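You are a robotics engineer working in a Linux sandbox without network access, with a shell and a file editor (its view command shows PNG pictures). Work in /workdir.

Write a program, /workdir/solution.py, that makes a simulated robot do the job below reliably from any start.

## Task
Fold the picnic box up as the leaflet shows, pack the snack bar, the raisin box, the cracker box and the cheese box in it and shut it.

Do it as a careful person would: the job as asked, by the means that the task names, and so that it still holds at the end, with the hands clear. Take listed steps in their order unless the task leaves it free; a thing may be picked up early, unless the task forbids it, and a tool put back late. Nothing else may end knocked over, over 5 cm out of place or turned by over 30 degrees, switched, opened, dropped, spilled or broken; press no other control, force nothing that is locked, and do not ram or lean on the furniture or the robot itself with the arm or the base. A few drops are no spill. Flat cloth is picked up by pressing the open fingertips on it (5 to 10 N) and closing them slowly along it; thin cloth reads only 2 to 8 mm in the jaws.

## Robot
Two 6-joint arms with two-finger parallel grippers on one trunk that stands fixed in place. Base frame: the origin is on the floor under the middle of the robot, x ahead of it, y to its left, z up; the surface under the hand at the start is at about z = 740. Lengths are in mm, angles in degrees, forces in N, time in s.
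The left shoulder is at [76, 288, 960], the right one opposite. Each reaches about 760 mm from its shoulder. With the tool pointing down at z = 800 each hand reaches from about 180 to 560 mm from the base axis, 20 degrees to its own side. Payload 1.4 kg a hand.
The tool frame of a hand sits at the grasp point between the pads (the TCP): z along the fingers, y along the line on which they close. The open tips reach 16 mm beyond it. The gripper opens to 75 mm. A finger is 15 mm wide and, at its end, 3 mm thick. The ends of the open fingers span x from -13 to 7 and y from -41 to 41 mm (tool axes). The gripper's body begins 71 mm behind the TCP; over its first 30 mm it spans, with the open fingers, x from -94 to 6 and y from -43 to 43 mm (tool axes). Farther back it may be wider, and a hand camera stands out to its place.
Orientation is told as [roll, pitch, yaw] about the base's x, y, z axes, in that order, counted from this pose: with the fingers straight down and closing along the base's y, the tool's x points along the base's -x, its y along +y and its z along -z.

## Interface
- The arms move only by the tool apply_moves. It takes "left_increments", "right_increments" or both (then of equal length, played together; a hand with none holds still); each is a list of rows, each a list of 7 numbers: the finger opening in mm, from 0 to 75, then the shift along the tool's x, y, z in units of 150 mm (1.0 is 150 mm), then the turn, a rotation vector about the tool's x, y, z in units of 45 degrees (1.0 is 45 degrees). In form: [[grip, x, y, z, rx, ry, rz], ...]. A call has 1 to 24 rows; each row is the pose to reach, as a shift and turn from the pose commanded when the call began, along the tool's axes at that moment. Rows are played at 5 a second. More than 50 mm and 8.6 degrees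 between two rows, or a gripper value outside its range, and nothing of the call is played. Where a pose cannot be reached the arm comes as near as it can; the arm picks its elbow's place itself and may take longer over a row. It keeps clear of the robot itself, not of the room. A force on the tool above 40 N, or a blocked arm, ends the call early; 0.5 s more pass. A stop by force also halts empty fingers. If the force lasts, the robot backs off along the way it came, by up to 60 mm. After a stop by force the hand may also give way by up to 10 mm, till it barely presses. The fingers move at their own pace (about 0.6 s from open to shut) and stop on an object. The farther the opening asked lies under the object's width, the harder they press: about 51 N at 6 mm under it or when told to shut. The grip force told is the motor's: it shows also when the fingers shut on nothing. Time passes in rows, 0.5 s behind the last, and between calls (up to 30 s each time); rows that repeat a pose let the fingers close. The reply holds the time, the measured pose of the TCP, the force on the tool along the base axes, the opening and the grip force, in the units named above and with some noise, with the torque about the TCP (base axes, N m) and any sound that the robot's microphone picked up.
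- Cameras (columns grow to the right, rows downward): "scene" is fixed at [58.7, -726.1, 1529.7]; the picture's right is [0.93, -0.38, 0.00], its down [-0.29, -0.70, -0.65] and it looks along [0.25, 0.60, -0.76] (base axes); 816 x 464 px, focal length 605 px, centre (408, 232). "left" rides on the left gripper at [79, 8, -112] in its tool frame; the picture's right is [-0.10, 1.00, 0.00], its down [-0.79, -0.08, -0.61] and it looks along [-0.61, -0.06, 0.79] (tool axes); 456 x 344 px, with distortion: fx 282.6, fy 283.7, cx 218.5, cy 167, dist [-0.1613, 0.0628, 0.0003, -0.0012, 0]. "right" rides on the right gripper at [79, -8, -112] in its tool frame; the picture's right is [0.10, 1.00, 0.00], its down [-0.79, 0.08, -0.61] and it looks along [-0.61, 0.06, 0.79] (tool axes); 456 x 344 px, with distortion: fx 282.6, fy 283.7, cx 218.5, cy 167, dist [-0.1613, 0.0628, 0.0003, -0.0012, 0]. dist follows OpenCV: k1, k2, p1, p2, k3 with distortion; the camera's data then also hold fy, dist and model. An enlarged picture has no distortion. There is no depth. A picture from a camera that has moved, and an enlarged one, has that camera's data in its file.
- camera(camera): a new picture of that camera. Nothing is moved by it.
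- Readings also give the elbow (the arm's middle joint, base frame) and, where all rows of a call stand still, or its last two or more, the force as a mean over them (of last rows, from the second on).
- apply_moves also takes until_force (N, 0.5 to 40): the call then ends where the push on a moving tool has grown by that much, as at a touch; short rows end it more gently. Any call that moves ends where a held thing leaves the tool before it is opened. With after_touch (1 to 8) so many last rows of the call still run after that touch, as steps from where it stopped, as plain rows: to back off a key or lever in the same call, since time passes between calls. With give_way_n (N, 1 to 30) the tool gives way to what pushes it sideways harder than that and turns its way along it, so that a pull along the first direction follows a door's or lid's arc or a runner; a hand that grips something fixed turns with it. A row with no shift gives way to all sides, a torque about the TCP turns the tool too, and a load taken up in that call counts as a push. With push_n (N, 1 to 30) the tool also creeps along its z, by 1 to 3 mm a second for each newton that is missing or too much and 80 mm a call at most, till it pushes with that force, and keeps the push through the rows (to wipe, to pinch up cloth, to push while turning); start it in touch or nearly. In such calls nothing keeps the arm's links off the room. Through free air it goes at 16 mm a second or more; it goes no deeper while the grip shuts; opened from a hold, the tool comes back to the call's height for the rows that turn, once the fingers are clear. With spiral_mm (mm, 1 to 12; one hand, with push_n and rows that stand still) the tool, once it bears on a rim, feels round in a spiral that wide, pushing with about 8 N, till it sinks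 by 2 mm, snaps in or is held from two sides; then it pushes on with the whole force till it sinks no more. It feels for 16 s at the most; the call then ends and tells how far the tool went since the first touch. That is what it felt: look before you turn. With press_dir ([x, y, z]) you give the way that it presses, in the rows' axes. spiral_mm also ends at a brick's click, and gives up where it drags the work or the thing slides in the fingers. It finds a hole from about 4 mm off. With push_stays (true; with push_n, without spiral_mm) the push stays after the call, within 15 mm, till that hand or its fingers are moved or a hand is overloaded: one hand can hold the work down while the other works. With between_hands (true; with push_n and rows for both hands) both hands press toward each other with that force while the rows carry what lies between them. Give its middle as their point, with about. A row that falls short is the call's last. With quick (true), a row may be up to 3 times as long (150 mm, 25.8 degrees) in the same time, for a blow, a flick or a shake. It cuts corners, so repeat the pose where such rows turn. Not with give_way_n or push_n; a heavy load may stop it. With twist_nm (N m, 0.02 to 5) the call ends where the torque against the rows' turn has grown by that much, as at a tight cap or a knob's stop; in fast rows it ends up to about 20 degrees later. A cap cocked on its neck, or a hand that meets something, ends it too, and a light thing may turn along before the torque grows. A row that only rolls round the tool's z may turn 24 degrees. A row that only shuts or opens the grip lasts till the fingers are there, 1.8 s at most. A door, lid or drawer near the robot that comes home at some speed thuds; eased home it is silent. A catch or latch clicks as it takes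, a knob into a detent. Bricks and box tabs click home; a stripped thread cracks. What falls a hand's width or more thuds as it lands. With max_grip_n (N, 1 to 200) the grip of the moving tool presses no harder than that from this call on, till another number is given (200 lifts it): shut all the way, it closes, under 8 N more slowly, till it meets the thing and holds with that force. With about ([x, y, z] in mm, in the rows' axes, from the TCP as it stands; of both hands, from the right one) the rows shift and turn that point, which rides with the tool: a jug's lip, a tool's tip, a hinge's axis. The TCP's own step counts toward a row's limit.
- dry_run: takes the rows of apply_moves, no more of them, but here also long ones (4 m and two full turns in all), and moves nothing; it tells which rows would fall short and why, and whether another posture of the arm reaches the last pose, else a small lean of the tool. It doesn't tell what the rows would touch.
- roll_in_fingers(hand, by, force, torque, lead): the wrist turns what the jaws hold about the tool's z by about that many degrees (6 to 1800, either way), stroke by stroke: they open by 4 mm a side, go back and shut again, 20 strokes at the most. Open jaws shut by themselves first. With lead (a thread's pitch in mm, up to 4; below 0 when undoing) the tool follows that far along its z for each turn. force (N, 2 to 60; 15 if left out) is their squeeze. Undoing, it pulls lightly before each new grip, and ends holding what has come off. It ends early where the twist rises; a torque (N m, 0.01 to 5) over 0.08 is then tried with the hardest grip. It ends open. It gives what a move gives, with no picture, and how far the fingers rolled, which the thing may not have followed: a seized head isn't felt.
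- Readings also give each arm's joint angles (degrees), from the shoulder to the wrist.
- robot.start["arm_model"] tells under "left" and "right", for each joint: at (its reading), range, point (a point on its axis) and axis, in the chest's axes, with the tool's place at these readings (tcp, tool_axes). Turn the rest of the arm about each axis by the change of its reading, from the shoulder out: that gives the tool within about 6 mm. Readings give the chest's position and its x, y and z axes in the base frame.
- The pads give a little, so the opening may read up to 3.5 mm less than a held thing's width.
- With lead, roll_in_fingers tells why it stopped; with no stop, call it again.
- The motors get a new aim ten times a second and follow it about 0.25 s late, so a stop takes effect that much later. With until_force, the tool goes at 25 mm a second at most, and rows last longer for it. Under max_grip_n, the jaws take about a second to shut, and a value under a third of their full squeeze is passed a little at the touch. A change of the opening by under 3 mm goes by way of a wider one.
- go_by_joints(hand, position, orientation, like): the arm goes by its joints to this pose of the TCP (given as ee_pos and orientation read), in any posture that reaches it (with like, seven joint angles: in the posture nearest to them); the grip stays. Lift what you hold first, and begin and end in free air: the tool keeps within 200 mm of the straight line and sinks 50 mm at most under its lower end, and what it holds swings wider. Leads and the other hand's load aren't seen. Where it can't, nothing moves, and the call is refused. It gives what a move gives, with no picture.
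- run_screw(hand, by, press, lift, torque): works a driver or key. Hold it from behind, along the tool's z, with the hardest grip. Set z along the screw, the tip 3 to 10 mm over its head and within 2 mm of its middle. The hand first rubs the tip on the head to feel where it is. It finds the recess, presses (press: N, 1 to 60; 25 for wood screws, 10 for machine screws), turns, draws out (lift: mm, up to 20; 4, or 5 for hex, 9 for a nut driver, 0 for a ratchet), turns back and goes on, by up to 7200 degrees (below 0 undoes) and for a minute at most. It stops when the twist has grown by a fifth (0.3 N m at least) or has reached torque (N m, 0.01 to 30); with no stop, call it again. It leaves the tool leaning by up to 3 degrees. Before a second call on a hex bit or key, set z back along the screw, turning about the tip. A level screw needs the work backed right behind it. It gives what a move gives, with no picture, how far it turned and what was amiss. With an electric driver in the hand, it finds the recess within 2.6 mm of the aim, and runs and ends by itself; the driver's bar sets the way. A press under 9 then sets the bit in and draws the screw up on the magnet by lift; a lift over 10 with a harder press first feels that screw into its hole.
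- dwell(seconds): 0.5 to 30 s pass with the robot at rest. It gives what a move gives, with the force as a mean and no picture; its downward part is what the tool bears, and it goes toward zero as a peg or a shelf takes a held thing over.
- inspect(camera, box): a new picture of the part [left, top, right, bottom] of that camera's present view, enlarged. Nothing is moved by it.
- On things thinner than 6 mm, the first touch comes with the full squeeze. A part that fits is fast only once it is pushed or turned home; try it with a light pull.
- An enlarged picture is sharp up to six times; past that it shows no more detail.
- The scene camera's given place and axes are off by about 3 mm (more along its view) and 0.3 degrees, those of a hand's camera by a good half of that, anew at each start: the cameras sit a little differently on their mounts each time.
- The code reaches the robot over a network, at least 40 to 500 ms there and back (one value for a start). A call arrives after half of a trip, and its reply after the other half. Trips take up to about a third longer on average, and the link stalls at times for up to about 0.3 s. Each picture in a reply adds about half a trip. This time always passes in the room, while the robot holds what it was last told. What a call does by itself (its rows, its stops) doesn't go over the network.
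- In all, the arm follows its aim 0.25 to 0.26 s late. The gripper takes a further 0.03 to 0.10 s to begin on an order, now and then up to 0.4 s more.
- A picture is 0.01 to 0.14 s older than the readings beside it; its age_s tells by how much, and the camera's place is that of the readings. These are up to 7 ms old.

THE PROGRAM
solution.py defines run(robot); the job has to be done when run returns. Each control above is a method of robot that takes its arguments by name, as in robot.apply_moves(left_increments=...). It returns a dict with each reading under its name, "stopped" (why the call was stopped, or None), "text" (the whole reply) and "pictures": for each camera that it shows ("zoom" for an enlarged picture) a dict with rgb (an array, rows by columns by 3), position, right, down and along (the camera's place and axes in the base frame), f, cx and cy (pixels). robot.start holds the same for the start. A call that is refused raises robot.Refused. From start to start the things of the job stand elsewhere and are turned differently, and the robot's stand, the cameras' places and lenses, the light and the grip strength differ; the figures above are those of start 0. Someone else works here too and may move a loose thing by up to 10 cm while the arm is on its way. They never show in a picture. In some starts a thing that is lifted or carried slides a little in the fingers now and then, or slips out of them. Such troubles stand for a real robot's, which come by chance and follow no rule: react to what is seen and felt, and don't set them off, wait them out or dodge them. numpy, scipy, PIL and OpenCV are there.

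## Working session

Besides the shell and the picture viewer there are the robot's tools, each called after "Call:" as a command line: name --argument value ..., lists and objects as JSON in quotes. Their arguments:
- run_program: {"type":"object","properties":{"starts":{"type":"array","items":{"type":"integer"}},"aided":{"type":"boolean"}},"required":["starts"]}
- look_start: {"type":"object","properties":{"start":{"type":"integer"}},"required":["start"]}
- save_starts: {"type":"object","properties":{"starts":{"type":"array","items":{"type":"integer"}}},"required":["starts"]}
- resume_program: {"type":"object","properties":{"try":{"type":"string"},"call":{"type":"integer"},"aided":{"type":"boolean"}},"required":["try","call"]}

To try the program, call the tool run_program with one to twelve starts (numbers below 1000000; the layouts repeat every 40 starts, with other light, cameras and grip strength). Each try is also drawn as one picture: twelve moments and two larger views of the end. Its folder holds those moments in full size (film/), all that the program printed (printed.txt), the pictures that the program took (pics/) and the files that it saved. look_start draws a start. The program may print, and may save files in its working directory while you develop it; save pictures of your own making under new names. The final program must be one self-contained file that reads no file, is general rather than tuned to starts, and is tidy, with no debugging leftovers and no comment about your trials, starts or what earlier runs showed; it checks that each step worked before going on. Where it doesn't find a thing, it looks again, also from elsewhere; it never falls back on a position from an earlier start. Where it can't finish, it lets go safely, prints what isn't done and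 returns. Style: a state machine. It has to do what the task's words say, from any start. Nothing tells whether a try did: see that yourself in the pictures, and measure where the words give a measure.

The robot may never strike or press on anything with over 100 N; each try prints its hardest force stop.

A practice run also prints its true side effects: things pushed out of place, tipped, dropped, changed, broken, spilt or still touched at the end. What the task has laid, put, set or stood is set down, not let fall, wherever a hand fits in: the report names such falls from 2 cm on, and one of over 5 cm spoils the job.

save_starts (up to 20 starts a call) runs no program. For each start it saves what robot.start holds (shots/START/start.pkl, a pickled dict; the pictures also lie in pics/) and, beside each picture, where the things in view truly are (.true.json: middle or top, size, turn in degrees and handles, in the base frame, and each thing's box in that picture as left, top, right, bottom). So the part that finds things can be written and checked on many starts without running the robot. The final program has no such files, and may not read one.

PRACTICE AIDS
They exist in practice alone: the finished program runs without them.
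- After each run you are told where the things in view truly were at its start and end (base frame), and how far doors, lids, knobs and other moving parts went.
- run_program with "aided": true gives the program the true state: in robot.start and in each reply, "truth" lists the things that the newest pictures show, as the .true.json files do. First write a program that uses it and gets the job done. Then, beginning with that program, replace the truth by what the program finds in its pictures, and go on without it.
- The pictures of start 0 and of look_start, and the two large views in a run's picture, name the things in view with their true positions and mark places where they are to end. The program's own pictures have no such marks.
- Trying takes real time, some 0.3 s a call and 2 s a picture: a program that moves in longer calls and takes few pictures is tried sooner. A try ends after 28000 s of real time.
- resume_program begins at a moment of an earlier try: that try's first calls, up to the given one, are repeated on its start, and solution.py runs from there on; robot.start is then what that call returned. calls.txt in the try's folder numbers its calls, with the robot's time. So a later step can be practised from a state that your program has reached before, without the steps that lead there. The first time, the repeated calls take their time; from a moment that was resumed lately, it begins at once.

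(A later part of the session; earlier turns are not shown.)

```bash
cd /workdir; cat src/job.py
```

```text
def tool_axes(box, side, out, front=0.0, camera=180.0):
    """Tool axes for a hand whose wrist leans outward and toward the box's front by these angles.

    The camera lies toward the front at 180 degrees and outward at 90."""
    up = box.way(-np.tan(np.radians(front)), side * np.tan(np.radians(out)), 1)
    return axes(-up, box.way(np.cos(np.radians(camera)), side * np.sin(np.radians(camera)), 0))


def tip_at(point, R, grip=0.0, finger=None):
    """The pose that puts the fingers' end at a point; with a direction for finger, the end of the finger on that side."""
    across = 0.0 if finger is None else np.sign(R[:, 1] @ finger) * grip / 2
    return Pose(point - R @ vec(-1.5, across, 16), R, grip)


def shifted(pose, shift):
    return pose._replace(p=pose.p + shift)


def pushing(pose, force):
    return pose._replace(push=force)


def bulge(R, normal, height):
    """How far the shut fingers stand out beyond their tip along a normal, up to this height above the tip."""
    corners = np.array([(x, y, 0) for x in (5.5, -5.5) for y in (-3, 3)]) @ R.T
    edges = np.array([(x, y, -1) for x in (0, -1) for y in (-0.15, 0.15)]) @ R.T
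    return (np.vstack([corners, corners + edges * height / edges[:, 2:]]) @ normal).max()


def blend(x, table):
    """The row of a table for this value of its first column."""
    table = np.array(table, float)
    return [np.interp(x, table[:, 0], column) for column in table.T[1:]]


def cos(deg):
    return np.cos(np.radians(deg))


def sin(deg):
    return np.sin(np.radians(deg))


class Job(Rig):
    """The state machine: each state is a method that returns the name of the next."""

    WORK_X = 400.0

    def __init__(self, robot):
        super().__init__(robot)
        self.worker = self.hands[0]

    def note(self, *words):
        pass

    # ---- seeing

    def measure(self, views, *folds, reach=12.0):
        """Bring the box's pose and these folds up to date from pictures."""
        box = self.box.copy()
        for name in folds:
            tries = []
            for angle in self.box.folds.get(name, 0.0) + np.arange(-80, 41, 5.0):
                box.folds[name] = angle
                tries.append((sum(agreement(v, box) for v in views) - 2 * abs(angle - self.box.folds.get(name, 0.0)), angle))
            box.folds[name] = max(t for t in tries if t[1] > -6)[1]
        box, doubt, count = fit_box(views, box, folds, reach)
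        self.note("measure", count, {k: round(v, 1) for k, v in doubt.items()}, views=views, box=box)
        self.box = box

    def view_pose(self, hand, u, v, out, front, camera, distance):
        """A pose from which the hand's camera looks at a point of the table, given in the base's axes from the box's middle."""
        R = tool_axes(Box(0, 0, 0), hand.side, out, front, camera)
        eye = vec(self.box.x + u, self.box.y + hand.side * v, TABLE) - distance * R @ vec(-0.37, 0, 0.93)
        return Pose(eye - R @ hand.eye, R, 75.0)

    def survey(self):
        """Find the blank."""
        self.travel({hand: self.rest_pose(hand, 75.0) for hand in self.hands})
        scene = self.look(None)
        self.box = fit_box([scene], search_box([scene], Box(360, 0, 0), 200, 42)[0])[0]
        return "calibrate"

    def calibrate(self):
        """Look at the blank from several postures and learn the errors of both arms from it."""
        scene = self.look(None, False)
        sightings = [(None, None, scene, *place_camera(scene, self.box, vec(15, 15, 15, 2, 2, 2)))]
        for view in ((0, 90, 12, 0, 90, 330), (-60, 130, 20, 25, 110, 275), (10, 160, 5, 0, 140, 290),
                     (110, 130, 20, 0, 180, 260), (70, 110, 42, 0, 180, 295), (150, 120, 15, 30, 170, 280)):
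            goals = {}
            for hand in self.hands:
                for away in (0, 40, 80, 120):
                    pose = self.view_pose(hand, view[0] + away, *view[1:])
                    q = self.reach(hand, pose, 8)
                    if q is not None and (self.room(hand, q, 75)[[0, 2, 5]] > (75, 50, 30)).all():
                        goals[hand] = pose
                        break
            self.travel(goals)
            self.wait(0.5)
            for hand in goals:
                seen = self.look(hand, False)
                found = place_camera(seen, self.box, vec(15, 15, 15, 5, 5, 5))
                if found:
                    sightings.append((hand, hand.reading_of(seen), seen, *found))
        self.box, self.scene_error, worst = calibrate(sightings, self.hands, self.box)
        self.note("calibrated", len(sightings), worst)
        return "square_up"

    # ---- holding and sliding

    def hold_pose(self, hand, place, z, box=None):
        u, v, grip, out, front = place
        box = box or self.box
        R = tool_axes(box, hand.side, out, front, 90)
        return tip_at(box.at(u, hand.side * v, BOARD + z + abs(R[2, 1]) * grip / 2), R, grip)

    def fits(self, hand, pose, stand=50):
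        q = self.reach(hand, pose)
        return q is not None and (self.room(hand, q, pose.grip)[[2, 5]] > (stand, 20)).all()

    def hold(self, hand, place, beside=None, force=25.0):
        """Press the box to the table with the fingertips, while the other hand goes to a pose beside it."""
        while place[4] > -10 and not self.fits(hand, self.hold_pose(hand, place, 0)):
            place = (*place[:4], place[4] - 5)
        self.travel({hand: self.hold_pose(hand, place, 14), **({self.other(hand): beside} if beside else {})})
        self.true_up(hand)
        pose = self.hold_pose(hand, place, -1)
        self.move({hand: [pose, pushing(pose, -0.6 * force * EZ)]}, 4)
        self.move({hand: [pushing(pose, -np.clip(1.6 * force - self.force(hand)[2], 0, 1.4 * force) * EZ)]})

    def let_go(self, *hands):
        poses = {hand: pushing(hand.pose(), np.zeros(3)) for hand in hands}
        self.move({hand: [pose, shifted(pose, 18 * EZ)] for hand, pose in poses.items()}, 9)

    def touch(self, hand, pose):
        """Set the fingers on the table, which is where they should be in this pose, and learn their true height from it."""
        self.move({hand: [shifted(pose, -2 * EZ), pushing(shifted(pose, -2 * EZ), -9 * EZ)]}, 4)
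        off = (self.force(hand)[2] - 9) / 2.5 - 2
        hand.errors[8] -= off
        hand.goal = shifted(hand.pose(), -off * EZ)
        self.note("touch", off)

    def slide(self, x, y, yaw, places):
        """Slide the box over the table with a fingertip of each hand pressed on it."""
        def between(k):
            return Box(*(vec(self.box.x, self.box.y, self.box.yaw) * (1 - k) + vec(x, y, yaw) * k), self.box.folds)

        def pose(hand, place, k, z):
            return self.hold_pose(hand, (*place, 0, 10, 0), z, between(k))

        for _ in range(4):
            if np.hypot(self.box.x - x, self.box.y - y) < 18 and abs(self.box.yaw - yaw) < 5:
                return
            chosen = {hand: next((p for p in places if all(self.fits(hand, pose(hand, p, k, 0)) for k in (0, 1))), None) for hand in self.hands}
            if None in chosen.values():
                raise Trouble("the box is out of reach")
            self.travel({hand: pose(hand, p, 0, 14) for hand, p in chosen.items()})
            self.move({hand: [pose(hand, p, 0, -1), pushing(pose(hand, p, 0, -1), -10 * EZ)] for hand, p in chosen.items()}, 4)
            self.note("pressed")
            pull = {hand: pose(hand, p, 1, 0).p - pose(hand, p, 0, 0).p for hand, p in chosen.items()}
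            self.move({hand: [pushing(pose(hand, p, k, -1), 11 * pull[hand] / (np.linalg.norm(pull[hand]) + 5) - 10 * EZ) for k in np.linspace(0, 1, 5)]
                       for hand, p in chosen.items()}, 7)
            self.note("slid")
            self.let_go(*self.hands)
            self.box = between(1)
            self.locate()
        raise Trouble("the box does not slide")

    def locate(self, *folds):
        """Look at the box from both sides."""
        self.travel({hand: self.view_pose(hand, -30, 110, 15, 0, 100, 300) for hand in self.hands})
        views = [self.look(hand) for hand in self.hands]
        self.box = search_box(views, self.box, 130, 36)[0]
        self.measure(views, *folds)

    def square_up(self):
        self.worker = self.hands[int(self.box.yaw < -5)]
        self.slide(np.clip(self.box.x + 20, 290, 335), 0, 33 * self.worker.side, ((0, 140), (45, 140), (100, 135), (170, 110)))
        return "raise_back"

    # ---- folding

    def edge_pose(self, hand, flap, lift, gap=0.0, z=0.0, push=0.0, down=0.0):
        """One finger pad beside the side edge of a flap whose edge is lifted by so much."""
        slope = 0.0
        if flap == "tuck":
            u, v = 66.5 + np.sqrt(212 ** 2 - lift ** 2), 92.5
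        else:
            u, hinge, length = (-92, 105, 62.2) if flap == "front ear" else (0, 108.2, 130.8)
            v, slope = hinge + np.sqrt(length ** 2 - lift ** 2), lift / length
        pose = tip_at(self.box.at(u, hand.side * (v + gap), lift + z + 0.8), tool_axes(self.box, hand.side, 15), 40.0, self.box.way(0, hand.side, 0))
        return pushing(pose, self.box.way(0, -hand.side * push, -slope * push - down))

    def pry(self, hand, flap, force, top):
        """Lift the edge of a flat flap by the friction of one finger pad, far enough for it to stay off the table."""
        def at(*args):
            return self.edge_pose(hand, flap, *args)

        self.move({hand: [at(0, 18, 30), at(0, 8, 7)]}, 10)
        self.true_up(hand)
        self.touch(hand, at(0, 8))
        self.move({hand: [at(0, 8, 0, 0, 3), at(0, 0, 0, force, 4), at(0, 0, 0, force, 4)]}, 3)
        self.note("pry in")
        self.tipshot(hand)
        for part in np.array_split(np.r_[0:10:1.3, 12:top + 1:top / 20], 4):
            self.move({hand: [at(z, 0, 0, force, 2 - min(z / 2, 4)) for z in part]})
            self.note("lift", part[-1])
        self.wait(1.0)
        self.note("pry top")
        self.move({hand: [at(top), at(top, 18), at(max(35, 0.7 * top), 22)]}, 9)

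    def pry_up(self, hand, flap, place, crease, force, top, least):
        self.hold(self.other(hand), place, self.edge_pose(hand, flap, 0, 18, 35))
        self.measure([self.look(hand)])
        for _ in range(4):
            self.pry(hand, flap, force, top)
            self.box.folds[crease] = 1.5 * least
            self.measure([self.look(hand)], crease)
            if self.box.folds[crease] > least:
                return
        raise Trouble("the %s does not come off the table" % flap)

    def fork_pose(self, hand, end, angle, along, grip, below=0.0):
        """The fingers astride the ear of a wall at this angle, the lower one just under it."""
        radial = self.box.way(end * cos(angle), 0, sin(angle))
        R = axes(tool_axes(self.box, hand.side, 55, 12 if end > 0 else 0)[:, 2], -end * radial)
        outward = unit(radial * (radial @ R[:, 2]) - R[:, 2])
        under = unit(np.cross(radial, outward)) * -end * hand.side
        point = self.box.at(end * 66.5, hand.side * 105, BOARD / 2) + 38 * radial + along * outward + 3 * under - below * EZ
        return tip_at(point, R, grip, under)

    def lift_wall(self, end, top):
        """Raise the back wall (end 1) or the front wall (end -1) by its ear."""
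        hand, name = self.worker, "back" if end > 0 else "front"
        start = self.fork_pose(hand, end, 0, 17, 30)
        outside = shifted(start, self.box.way(0, hand.side * 62, 0))
        self.move({hand: [shifted(outside, 25 * EZ), shifted(outside, 3 * EZ)]}, 14, 8)
        self.true_up(hand)
        self.move({hand: [start]}, 8)
        self.note("fork open")
        self.move({hand: [self.fork_pose(hand, end, 0, 17, grip) for grip in (22, 14, 6, 6)]})
        self.note("fork")

        def lifting(angle, force):
            return pushing(self.fork_pose(hand, end, angle, 17, 6), force * self.box.way(-end * sin(angle), -0.3 * hand.side, cos(angle)))

        self.move({hand: [lifting(a, min(6, a / 2)) for a in range(2, top + 1, 4)]})
        self.wait(2)
        self.note("top")
        self.look(hand)
        rest = self.box.folds[name] = 0.5 * top - 4
        self.move({hand: [self.fork_pose(hand, end, a, 17, 20, 1) for a in np.linspace(top, rest, 7)] + [self.fork_pose(hand, end, rest, 85, 24, 2)]})

    def wall_pose(self, hand, end, angle, force=0.0, aside=0.0):
        """The shut fingers behind the back wall (end 1) or the front wall (end -1), with that wall at this angle."""
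        if end > 0:
            radius, behind, v, *lean = blend(angle, ((5, 125, 7, 92, 52, 25, 165), (45, 110, 7, 84, 50, 15, 170), (95, 52, 7, 84, 44, 5, 178), (140, 50, 4, 84, 34, 0, 180)))
        else:
            radius, behind, v, *lean = blend(angle, ((10, 58, 7, 75, 20, 28, 90), (25, 52, 12, 75, 20, 28, 90), (70, 48, 5, 75, 20, 26, 90), (100, 50, 3, 80, 20, 15, 100), (140, 50, 2, 85, 22, 5, 120)))
        normal = self.box.way(-end * sin(angle), 0, cos(angle))
        point = self.box.at(end * (66.5 + radius * cos(angle)), hand.side * (v + aside), BOARD / 2 + radius * sin(angle)) - behind * normal
        return pushing(tip_at(point, tool_axes(self.box, hand.side, *lean)), force * 50 / radius * normal)

    def push_wall(self, end, first, top):
        hand, name = self.worker, "back" if end > 0 else "front"
        self.note("behind")
        for part in np.array_split(np.linspace(first + 4, top, int(top - first) // 5), 3):
            self.move({hand: [self.wall_pose(hand, end, a, min(6, (a - first) / 3) + (end > 0) * np.clip(a - 105, 0, 24) / 4) for a in part]})
            self.note("at", part[-1])
        self.wait(6)
        self.note("raised")
        rest = self.box.folds[name] = 0.58 * min(top, 141)
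        self.move({hand: [self.wall_pose(hand, end, a) for a in np.linspace(top - 10, rest - 18, 6)] + [self.wall_pose(hand, end, rest - 18, 0, 100)]})
        self.measure([self.look(hand)], name)

    def raise_back(self):
        self.pry_up(self.worker, "tuck", (22, 25, 75, 18, 0), "back", 10, 100, 6)
        self.let_go(self.other(self.worker))
        return "crease_back"

    def crease_back(self):
        hand = self.worker
        self.hold(self.other(hand), (-42, 25, 24, 15, 15), shifted(self.wall_pose(hand, 1, 6, 0, 85), 20 * EZ))
        self.move({hand: [self.wall_pose(hand, 1, 6, 0, 75), self.wall_pose(hand, 1, 6, 0, 45), self.wall_pose(hand, 1, 14, 0, 10), self.wall_pose(hand, 1, 22)]}, 8)
        self.push_wall(1, 22, 143)
        self.let_go(self.other(hand))
        return "move_out"

    def move_out(self):
        self.slide(440, 0, 0, ((0, 140), (45, 140), (-40, 140)))
        return "raise_front"

    def raise_front(self):
        self.pry_up(self.worker, "front ear", (-15, 25, 60, 22, 0), self.worker.name + " front ear", 9, 38, 11)
        self.lift_wall(-1, 58)
        self.let_go(self.other(self.worker))
        return "crease_front"

    def crease_front(self):
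        hand = self.worker
        first = self.wall_pose(hand, -1, 20)
        self.hold(self.other(hand), (18, 70, 24, 28, 0), shifted(first, self.box.way(-24, 0, 25)))
        self.measure([self.look(hand)], "front")
        first = self.wall_pose(hand, -1, 20)
        self.move({hand: [shifted(first, self.box.way(-20, 0, 0)), first]}, 8)
        self.push_wall(-1, 20, 143)
        self.let_go(self.other(hand))
        return "move_in"

    def move_in(self):
        self.slide(412, 0, 0, ((0, 140), (45, 140), (-40, 140)))
        return "first_ears"

    def ear_pose(self, hand, end, angle, force=0.0, clear=0.0):
        """The shut fingers behind an ear of the upright back wall (end 1) or front wall (end -1), with that ear at this angle."""
        lean = blend(angle, ((0, 40, 0, 180), (50, 40, 0, 150), (100, 36, 12, 95), (140, 30, 16, 90))) if end > 0 else (25, 0, 180)
        R = tool_axes(self.box, hand.side, *lean)
        normal = self.box.way(-end * cos(angle), -hand.side * sin(angle), 0)
        point = self.box.at(end * (69 - 38 * sin(angle)), hand.side * (105 + 38 * cos(angle)), 37)
        return pushing(tip_at(point - (bulge(R, normal, 21) + 1.5 + clear) * normal, R), force * normal)

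    def fold_ears(self, hand):
        self.worker = hand
        for end, name in ((-1, " front ear"), (1, " back ear")):
            first = self.ear_pose(hand, end, 0, 0, 22)
            beside = shifted(first, self.box.way(0, hand.side * 50, 25))
            if end < 0:
                self.hold(self.other(hand), (-10, 62, 50, 25, 0), beside)
            else:
                self.travel({hand: beside})
            self.move({hand: [first, self.ear_pose(hand, end, 0)]}, 14)
            for part in np.array_split(np.arange(8, 145, 8), 3):
                self.move({hand: [self.ear_pose(hand, end, a, min(a / 8, 2.5) + (a > 130)) for a in part]})
                self.note("ear", part[-1])
            self.wait(6)
            self.note("creased")
            self.box.folds[hand.name + name] = 83
            last = self.ear_pose(hand, end, 70)
            self.move({hand: [self.ear_pose(hand, end, a) for a in (125, 105, 85, 70)] + [shifted(last, self.box.way(0, hand.side * 45, 35))]})
            self.note("ear in")
        self.let_go(self.other(hand))

    def first_ears(self):
        self.fold_ears(self.hands[0])
        return "second_ears"

    def second_ears(self):
        self.fold_ears(self.hands[1])
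        self.locate("front", "back", "lid")
        return "first_side"

    def rise_pose(self, hand, angle, radius=108.0):
        """The shut fingers under a side wall that stands at this angle."""
        normal = self.box.way(0, -hand.side * sin(angle), cos(angle))
        point = self.box.at(-30, hand.side * (108.2 + radius * cos(angle)), BOARD / 2 + radius * sin(angle)) - 4.5 * normal
        return pushing(tip_at(point, tool_axes(self.box, hand.side, 45)), np.clip(angle / 10 - 1, 0, 2) * normal)

    def roll_pose(self, hand, angle):
        """One finger on the inner wall, which is rolled over by this angle, the other outside the outer wall."""
        way, normal = vec(-sin(angle), cos(angle)), vec(-cos(angle), -sin(angle))
        inner = vec(108.2 - 6.9 * sin(angle / 2), 64.6 + 6.9 * cos(angle / 2)) + 42 * way - np.interp(angle, (0, 90), (4.5, 1.5)) * normal
        chord = vec(110.5, np.interp(angle, (135, 180), (27, 22.6))) - inner
        grip, lean = np.linalg.norm(chord), np.degrees(np.arctan2(-chord[1], chord[0]))
        if angle < 90:
            grip, lean = np.interp(angle, (5, 50, 90), (0, 72, 67)), np.interp(angle, (50, 90), (45, 42))
        pose = tip_at(self.box.at(-30, hand.side * inner[0], inner[1]), tool_axes(self.box, hand.side, lean), grip, self.box.way(0, -hand.side, 0))
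        return pushing(pose, np.interp(angle, (0, 20, 100, 160), (2.5, 4, 4, 0)) * self.box.way(0, hand.side * normal[0], normal[1]))

    def fold_side(self, hand):
        self.worker = hand
        self.pry_up(hand, "inner wall", (0, 58, 50, 22, 0), hand.name + " outer", 6, 62, 6)
        outside = self.rise_pose(hand, 4, 150)
        self.move({hand: [shifted(outside, 20 * EZ), outside]}, 14, 8)
        self.true_up(hand)
        self.move({hand: [self.rise_pose(hand, 4, 125), self.rise_pose(hand, 7)]}, 8)
        self.note("under")
        self.move({hand: [self.rise_pose(hand, a) for a in np.arange(12, 91, 6)]})
        self.note("upright")
        self.zoom()
        for part in np.array_split(np.arange(6, 181, 6), 4):
            self.move({hand: [self.roll_pose(hand, a) for a in part]})
            self.note("roll", part[-1])
            self.look(self.other(hand))
        self.set_grip(hand, 0, max_grip_n=25)
        self.wait(1)
        self.note("squeezed", self.reading[hand.name + "_opening"])
        last = self.roll_pose(hand, 180)._replace(grip=30)
        self.move({hand: [last, last, shifted(last, 70 * EZ)]}, 14)
        self.box.folds.update({hand.name + name: 90 for name in (" outer", " top", " inner", " front ear", " back ear")})
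        self.note("rolled")
        self.look(hand)
        self.let_go(self.other(hand))

    def first_side(self):
        self.fold_side(self.hands[0])
        return "second_side"

    def second_side(self):
        self.fold_side(self.hands[1])
        return "done"
```

```bash
cd /workdir; cat src/base.py src/model.py src/geo.py src/rig.py
```

```text
from collections import namedtuple

import cv2
import numpy as np
from scipy.spatial.transform import Rotation as Rot

DOWN = np.diag([-1.0, 1.0, -1.0])
HANDS = ("left", "right")
EX, EY, EZ = np.eye(3)
Pose = namedtuple("Pose", "p R grip push", defaults=[np.zeros(3)])


class Trouble(Exception):
    """A step did not work out."""


def vec(*a):
    return np.array(a, float)


def unit(v):
    return np.asarray(v, float) / np.linalg.norm(v)


def rot(axis, deg):
    return cv2.Rodrigues(unit(axis) * np.radians(deg))[0]


def expm(w):
    return cv2.Rodrigues(np.asarray(w, float))[0]


def logm(R):
    return cv2.Rodrigues(R)[0].ravel()


def axes(z, x):
    """Tool axes with the fingers along z and the camera's side as near to x as can be."""
    z = unit(z)
    x = unit(x - z * (z @ np.asarray(x, float)))
    return np.column_stack([x, np.cross(z, x), z])


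class Arm:
    """Kinematics of one arm, in the base frame."""

    def __init__(self, start, hand):
        m = start["arm_model"][hand]
        C, c = np.array(start["chest axes"]).T, np.array(start["chest position"])
        use = [0, 1, 3, 4, 5, 6]
        self.q0 = np.array(m["at"])[use]
        self.lo, self.hi = (np.array(m["range"])[use] + (2, -2)).T
        self.point = np.array(m["point"])[use] @ C.T + c
        self.axis = np.array([unit(a) for a in np.array(m["axis"])[use] @ C.T])
        self.tcp = C @ m["tcp"] + c
        self.tool = Rot.from_matrix(C @ np.array(m["tool_axes"]).T).as_matrix()

    def chain(self, q):
        R, t, points, dirs = np.eye(3), np.zeros(3), [], []
        for p, a, d in zip(self.point, self.axis, np.radians(q - self.q0)):
            points.append(R @ p + t)
            dirs.append(R @ a)
            R = R @ expm(a * d)
            t = points[-1] - R @ p
        return R @ self.tcp + t, R @ self.tool, np.array(points), np.array(dirs)

    def solve(self, p, R, q=None):
        """Joint angles for a pose, and by how much they miss it (mm and degrees); at a joint's end the turn gives way."""
        q = self.q0.copy() if q is None else q.copy()
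        for _ in range(40):
            p1, R1, points, dirs = self.chain(q)
            e = np.r_[p - p1, 40 * cv2.Rodrigues(R @ R1.T)[0].ravel()]
            J = np.vstack([np.cross(dirs, p1 - points).T, 40 * dirs.T])
            d = np.linalg.solve(J.T @ J + 10 * np.eye(6), J.T @ e)
            J[:, ((q <= self.lo) & (d < 0)) | ((q >= self.hi) & (d > 0))] = 0
            d = np.degrees(np.linalg.solve(J.T @ J + 10 * np.eye(6), J.T @ e))
            if np.abs(d).max() < 0.01:
                break
            q = np.clip(q + d * min(1, 20 / np.abs(d).max()), self.lo, self.hi)
        return q, np.linalg.norm(e[:3]) + np.degrees(np.linalg.norm(e[3:]) / 40)


TABLE = 740.0
BOARD = 3.0


def blank():
    """The panels of the flat blank: name -> (parent, hinge point, outward direction, outline).

    The box frame has u from the front wall to the lid and v to the left, from the middle of the floor."""
    def both_ways(half):
        return half + [(u, -v) for u, v in half[::-1]]

    ear = [(70, 105), (127.2, 105), (124.6, 142), (111.4, 167.2), (70, 167.2)]
    wing = [(132, 96.5), (253.3, 96.5), (234, 151), (187, 151), (164, 138), (145, 123), (134.6, 108)]
    panels = {
        "floor": (None, (0, 0), (1, 0), both_ways([(-66.5, 108.2), (66.5, 108.2)])),
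        "front": ("floor", (-66.5, 0), (-1, 0), both_ways([(-129, 105), (-66.5, 105)])),
        "back": ("floor", (66.5, 0), (1, 0), both_ways([(66.5, 105), (129.5, 105)])),
        "lid": ("back", (129.5, 0), (1, 0), both_ways([(129.5, 96.5), (259, 96.5)])),
        "tuck": ("lid", (259, 0), (1, 0), both_ways([(259, 92.5), (297, 92.5), (307, 88), (314, 80), (316.4, 72)])),
    }
    for side, s in (("left", 1), ("right", -1)):
        for name, parent, v0, outline in (
            ("front ear", "front", 105, [(-u, v) for u, v in ear]),
            ("back ear", "back", 105, ear),
            ("wing", "lid", 96.5, wing),
            ("outer", "floor", 108.2, [(-68, 108.2), (68, 108.2), (68, 171.3), (-68, 171.3)]),
            ("top", side + " outer", 171.3, [(-63.5, 171.3), (63.5, 171.3), (63.5, 178.2), (-63.5, 178.2)]),
            ("inner", side + " top", 178.2, [(-63.4, 178.2), (63.4, 178.2), (60.7, 239), (-60.7, 239)]),
        ):
            panels[side + " " + name] = (parent, (0, s * v0), (0, s), [(u, s * v) for u, v in outline])
    out = {}
    for name, (parent, hinge, way, outline) in panels.items():
        outline = np.array(outline, float)
        if cv2.contourArea(outline.astype(np.float32), oriented=True) < 0:
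            outline = outline[::-1]
        out[name] = (parent, vec(*hinge, BOARD / 2), vec(*way, 0), outline)
    return out


PANELS = blank()
NAMES = list(PANELS)


def within(outline, uv, margin=0.0):
    """Which of these points lie in a convex outline, grown by the margin."""
    side = np.roll(outline, -1, 0) - outline
    normal = np.c_[side[:, 1], -side[:, 0]] / np.linalg.norm(side, axis=1)[:, None]
    return (uv @ normal.T - (outline * normal).sum(1) <= margin).all(1)


def cut_edges():
    """Points along the blank's cut edges: panel number, place and outward normal."""
    rows = []
    for i, name in enumerate(NAMES):
        outline = PANELS[name][3]
        for a, b in zip(outline, np.roll(outline, -1, 0)):
            n = max(1, round(np.linalg.norm(b - a) / 6))
            along = unit(b - a)
            rows += [(i, *(a + (b - a) * (k + 0.5) / n), along[1], -along[0]) for k in range(n)]
    rows = np.array(rows)
    u, v = np.abs(rows[:, 1:3]).T
    free = ~np.any([within(p[3], rows[:, 1:3] + 6 * rows[:, 3:5]) for p in PANELS.values()], 0)
    notch = (rows[:, 1] < -128) & (v < 13)
    tabs = (v > 238) & (u > 19) & (u < 51)
    rows = list(rows[free & ~notch & ~tabs])
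    rows += [(NAMES.index("front"), -129 + 10 * np.cos(a), 10 * np.sin(a), -np.cos(a), -np.sin(a)) for a in (-1, -0.5, 0, 0.5, 1)]
    rows = np.array(rows)
    return rows[:, 0].astype(int), rows[:, 1:3], rows[:, 3:5]


EDGE_PANEL, EDGE_AT, EDGE_NORMAL = cut_edges()


class Box:
    """Where the box stands and how far each crease is folded, in degrees."""

    def __init__(self, x, y, yaw, folds=None):
        self.x, self.y, self.yaw = x, y, yaw
        self.folds = dict(folds or {})

    def copy(self):
        return Box(self.x, self.y, self.yaw, self.folds)

    def way(self, u, v, z):
        return rot(EZ, self.yaw) @ vec(u, v, z)

    def at(self, u, v, z):
        return vec(self.x, self.y, TABLE) + self.way(u, v, z)

    def local(self, p):
        return (p - vec(self.x, self.y, TABLE)) @ rot(EZ, self.yaw)

    def frames(self):
        """For each panel the turn and shift that take its flat points to the base frame."""
        out = {None: (rot(EZ, self.yaw), vec(self.x, self.y, TABLE))}
        for name, (parent, hinge, way, _) in PANELS.items():
            R, t = out[parent]
            fold = expm(vec(way[1], -way[0], 0) * np.radians(self.folds.get(name, 0.0)))
            out[name] = (R @ fold, t + R @ (hinge - fold @ hinge))
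        return np.array([out[n][0] for n in NAMES]), np.array([out[n][1] for n in NAMES])


def hand_points(hand, grip):
    """Balls (x, y, z, radius) that cover a gripper, in its tool frame."""
    out = [(-43, 0, z, 31) for z in (-110, -135, -160)]
    out += [(79, 8 if hand == "left" else -8, -112, 20), (45, 0, -115, 8), (15, 0, -118, 8), (-80, 0, -100, 18)]
    out += [(x, y, -80, 11) for x in (-84, -55, -28, -3) for y in (-35, 0, 35)]
    for s in (-1, 1):
        for x, y, z, r in ((-1, 1, 13, 3), (0, 2, 2, 4), (-13, 2, 2, 4), (-2, 5, -15, 6), (-29, 5, -15, 6), (-4, 9, -35, 9),
                           (-25, 9, -35, 9), (-45, 9, -35, 9), (-7, 14, -58, 12), (-35, 14, -58, 12), (-62, 14, -58, 12), (-88, 14, -62, 11)):
            out.append((x, s * (y + grip / 2), z, r))
    return np.array(out, float)


def arm_balls(arm, q, hand, grip):
    """Balls (x, y, z, radius) that cover a whole arm at these joint angles."""
    p, R, P, D = arm.chain(q)
    shoulder, elbow, wrist = P[1], P[2], P[3]
    along = unit(wrist - elbow)
    knee = elbow + 14 * along + 58 * np.cross(along, D[2])
    out = [np.r_[shoulder + (elbow - shoulder) * t, 36] for t in (0.2, 0.4, 0.6, 0.8)]
    out += [np.r_[elbow, 50], np.r_[knee, 45], np.r_[wrist, 44]]
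    out += [np.r_[knee + (wrist - knee) * t, 35] for t in (0.2, 0.4, 0.6, 0.8)]
    centre = p + R @ vec(-43, 0, -167)
    out += [np.r_[P[4] + unit(P[4] - centre) * d, 35] for d in (0, 25)] + [np.r_[(wrist + P[4]) / 2, 36]]
    h = hand_points(hand, grip)
    return np.vstack([out, np.column_stack([h[:, :3] @ R.T + p, h[:, 3]])])


def gap(a, b):
    return (np.linalg.norm(a[:, None, :3] - b[None, :, :3], axis=2) - a[:, None, 3] - b[None, :, 3]).min()


def stand_gap(balls):
    """Distance of these balls from the robot's own platform and mast."""
    d = np.maximum(np.abs(balls[:, :3] - vec(35, 0, 835)) - vec(120, 445, 27), 0)
    mast = np.hypot(balls[:, 0] + 40, balls[:, 1]) - 45
    return (np.minimum(np.linalg.norm(d, axis=1), mast) - balls[:, 3]).min()


def card_gaps(balls, box):
    """Distance of these balls from each panel."""
    out = []
    for R, t, name in zip(*box.frames(), NAMES):
        outline, c = PANELS[name][3], (balls[:, :3] - t) @ R
        side = np.roll(outline, -1, 0) - outline
        normal = np.c_[side[:, 1], -side[:, 0]] / np.linalg.norm(side, axis=1)[:, None]
        beside = np.maximum((c[:, :2] @ normal.T - (outline * normal).sum(1)).max(1), 0)
        out.append((np.hypot(beside, np.maximum(np.abs(c[:, 2] - BOARD / 2) - BOARD / 2, 0)) - balls[:, 3]).min())
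    return np.array(out)


class Rig:
    """Moves the two hands and takes pictures, in true poses, and knows what is in the way."""

    MARGINS = vec(18, 14, 45, 60, 14, 25)

    def __init__(self, robot):
        self.robot, self.reading = robot, robot.start
        self.hands = [Hand(robot.start, name) for name in HANDS]
        self.scene_error = np.zeros(6)
        self.box, self.snacks, self.leaflet = None, {}, None

    def other(self, hand):
        return self.hands[hand is self.hands[0]]

    def play(self, rows, **options):
        """Play rows of (joint angles, opening) for each hand; False if the robot stopped on the way."""
        count = max(len(r) for r in rows.values())
        rows = {hand: r + r[-1:] * (count - len(r)) for hand, r in rows.items()}
        size = int(np.ceil(count / np.ceil(count / 24)))
        for first in range(0, count, size):
            call = {}
            for hand, r in rows.items():
                (p0, R0), hand.goal = hand.aim, None
                call[hand.name + "_increments"] = []
                for hand.q, hand.grip in r[first:first + size]:
                    hand.aim = p, R = hand.arm.chain(hand.q)[:2]
                    row = np.r_[np.clip(hand.grip, 0, 75), (p - p0) @ R0 / 150, np.degrees(logm(R0.T @ R)) / 45]
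                    call[hand.name + "_increments"].append(row.tolist())
            self.reading = self.robot.apply_moves(**call, **options)
            if self.reading["stopped"] or any("out of reach" in key for key in self.reading):
                for hand in rows:
                    self.take_reading(hand)
                return False
        return True

    def take_reading(self, hand):
        hand.q = hand.arm.solve(*read_pose(self.reading, hand.name), hand.q)[0]
        hand.aim = hand.arm.chain(hand.q)[:2]

    def joint_rows(self, hand, stops, step=44, turn=8.2):
        """Rows that lead by straight lines of the joints through these (joint angles, opening)."""
        rows = []
        for (q0, g0), (q1, g1) in zip(stops, stops[1:]):
            poses = [hand.arm.chain(q0 + (q1 - q0) * k)[:2] for k in np.linspace(0, 1, 5)]
            need = max(max(np.linalg.norm(b[0] - a[0]) / step, np.degrees(np.linalg.norm(logm(a[1].T @ b[1]))) / turn)
                       for a, b in zip(poses, poses[1:]))
            n = max(1, int(np.ceil(4 * need)))
            rows += [(q0 + (q1 - q0) * k / n, g0 + (g1 - g0) * k / n) for k in range(1, n + 1)]
        return rows

    def move(self, paths, step=20.0, turn=6.0, **options):
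        """Lead each hand by straight lines through its poses, all in step."""
        stops = {hand: [(hand.q, hand.grip)] for hand in paths}
        legs = [list(zip([hand.pose()] + path, path)) for hand, path in paths.items()]
        for pairs in zip(*legs):
            need = max(max(np.linalg.norm(b.p - a.p) / step, np.degrees(np.linalg.norm(logm(a.R.T @ b.R))) / turn,
                           np.linalg.norm((b.push - a.push) * vec(1, 1, 0.4)) / 2.5) for a, b in pairs)
            n = max(1, int(np.ceil(need - 0.01)))
            for hand, (a, b) in zip(paths, pairs):
                for k in np.arange(1, n + 1) / n:
                    q = hand.command(a.p + (b.p - a.p) * k, a.R @ expm(logm(a.R.T @ b.R) * k), stops[hand][-1][0])[2]
                    stops[hand].append((q + hand.strain(q, a.push + (b.push - a.push) * k), a.grip + (b.grip - a.grip) * k))
        done = self.play({hand: self.joint_rows(hand, s) for hand, s in stops.items()}, **options)
        for hand, path in paths.items():
            hand.goal = path[-1] if done else None
        return done

    def felt_pose(self, hand):
        """The true pose of the hand by its last reading."""
        return Pose(*hand.true_pose(*read_pose(self.reading, hand.name), hand.q), self.reading[hand.name + "_opening"])

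    def force(self, hand):
        return np.array(self.reading[hand.name + "_wrist_force"])

    def lag(self, hand):
        """How far the hand is from where it is told to be."""
        return read_pose(self.reading, hand.name)[0] - hand.aim[0]

    def true_up(self, hand):
        """In free air: make up for what the hand has fallen short of its command."""
        if np.linalg.norm(self.lag(hand)) > 3.5:
            goal = hand.q, hand.grip
            self.take_reading(hand)
            self.play({hand: self.joint_rows(hand, [(hand.q, hand.grip), goal])})

    def set_grip(self, hand, grip, **options):
        return self.play({hand: [(hand.q, grip)] * 2}, **options)

    def wait(self, seconds):
        self.reading = self.robot.dwell(seconds=seconds)

    def room(self, hand, q, grip, others=None):
        """The arm's distances from table, box, stand, other arm, snacks and leaflet."""
        balls = hand.balls(q, grip)
        out = np.full(6, 500.0)
        out[0] = (balls[:, 2] - balls[:, 3]).min() - TABLE
        out[2] = stand_gap(balls[4:])
        out[3] = gap(balls, self.other(hand).balls() if others is None else others)
        if self.box is not None:
            out[1] = card_gaps(balls[6:], self.box).min()
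        if self.snacks:
            out[4] = gap(balls, np.vstack([snack.balls() for snack in self.snacks.values()]))
        if self.leaflet is not None:
            out[5] = gap(balls, self.leaflet)
        return out

    def reach(self, hand, pose, miss=1.5):
        """Joint angles for a pose, or None if the arm can't take it."""
        q, off = hand.command(pose.p, pose.R, hand.arm.q0)[2:]
        return q if off <= miss else None

    def plan(self, hand, pose):
        """Rows that take the hand through free air to a pose, or None."""
        here, start = hand.pose(), (hand.q, hand.grip)
        goal = (hand.command(pose.p, pose.R, hand.arm.q0)[2], pose.grip)
        others = self.other(hand).balls()
        least = np.minimum(self.MARGINS, np.minimum(self.room(hand, *start, others), self.room(hand, *goal, others)) - 2)

        def aside(a, shift):
            return hand.command(a.p + shift, a.R, hand.arm.q0)[2], a.grip

        def free(a, b):
            n = int(np.abs(b[0] - a[0]).max() / 2.5) + 2
            shares = sorted(np.arange(1, n + 1) / n, key=lambda k: abs(k - 0.5))
            return all((self.room(hand, a[0] + (b[0] - a[0]) * k, a[1] + (b[1] - a[1]) * k, others) >= least).all() for k in shares)

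        shifts = [vec(x, hand.side * y, z) for x, y, z in ((0, 0, 45), (0, 45, 45), (0, 0, 100), (-50, 60, 80), (0, 130, 90), (-60, 0, 170), (0, 200, 160))]
        leave = [start] + [s for s in (aside(here, d) for d in shifts + [-70 * here.R[:, 2]]) if free(start, s)]
        enter = [goal] + [s for s in (aside(pose, d) for d in shifts + [-70 * pose.R[:, 2]]) if free(s, goal)]
        home = (hand.command(*self.rest_pose(hand)[:2], hand.arm.q0)[2], pose.grip)
        ways = [[start, a] + via + [b, goal] for a in leave for b in enter for via in ([], [home])]
        for way in sorted(ways, key=lambda w: sum(np.abs(b[0] - a[0]).max() for a, b in zip(w, w[1:]))):
            if all(free(a, b) for a, b in zip(way[1:-2], way[2:-1])):
                return self.joint_rows(hand, way[:1] + [b for a, b in zip(way, way[1:]) if b is not a])
        return None

    def rest_pose(self, hand, grip=None):
        return Pose(vec(310, hand.side * 460, 900), axes(-EZ, vec(-1, hand.side * 0.3, 0)), hand.grip if grip is None else grip)

    def travel(self, goals, **options):
        """Take hands through free air to their poses: together if they keep clear of each other, else in turn."""
        plans = {hand: self.plan(hand, pose) for hand, pose in goals.items()}
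        if len(plans) == 2:
            (a, rows_a), (b, rows_b) = plans.items()
            if not (rows_a and rows_b) or any(
                    gap(a.balls(*rows_a[min(i, len(rows_a) - 1)]), b.balls(*rows_b[min(i, len(rows_b) - 1)])) < self.MARGINS[3]
                    for i in range(max(len(rows_a), len(rows_b)))):
                for hand in sorted(goals, key=lambda h: -gap(h.balls(self.reach(h, goals[h], 50)), self.other(h).balls())):
                    self.travel({hand: goals[hand]}, **options)
                return
        if not all(plans.values()):
            raise Trouble("no free way for the %s hand" % next(iter(plans)).name)
        if not self.play(plans, **options):
            raise Trouble("a hand was stopped on its way")

    def look(self, hand, true=True):
        """A picture of a hand's camera, or of the scene camera for None."""
        name = hand.name if hand else "scene"
        picture = self.robot.camera(camera=name)["pictures"][name]
        if hand is None:
            view = View(picture)
            if true:
                view.R, view.p = view.R @ expm(np.radians(self.scene_error[3:])).T, view.p + self.scene_error[:3]
            return view
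        hand.cast = hand.cast or colour_cast(picture["rgb"])
        view = View(picture, hand.cast)
        if true:
            view.R, view.p = hand.camera(hand.reading_of(view))
        return view
```

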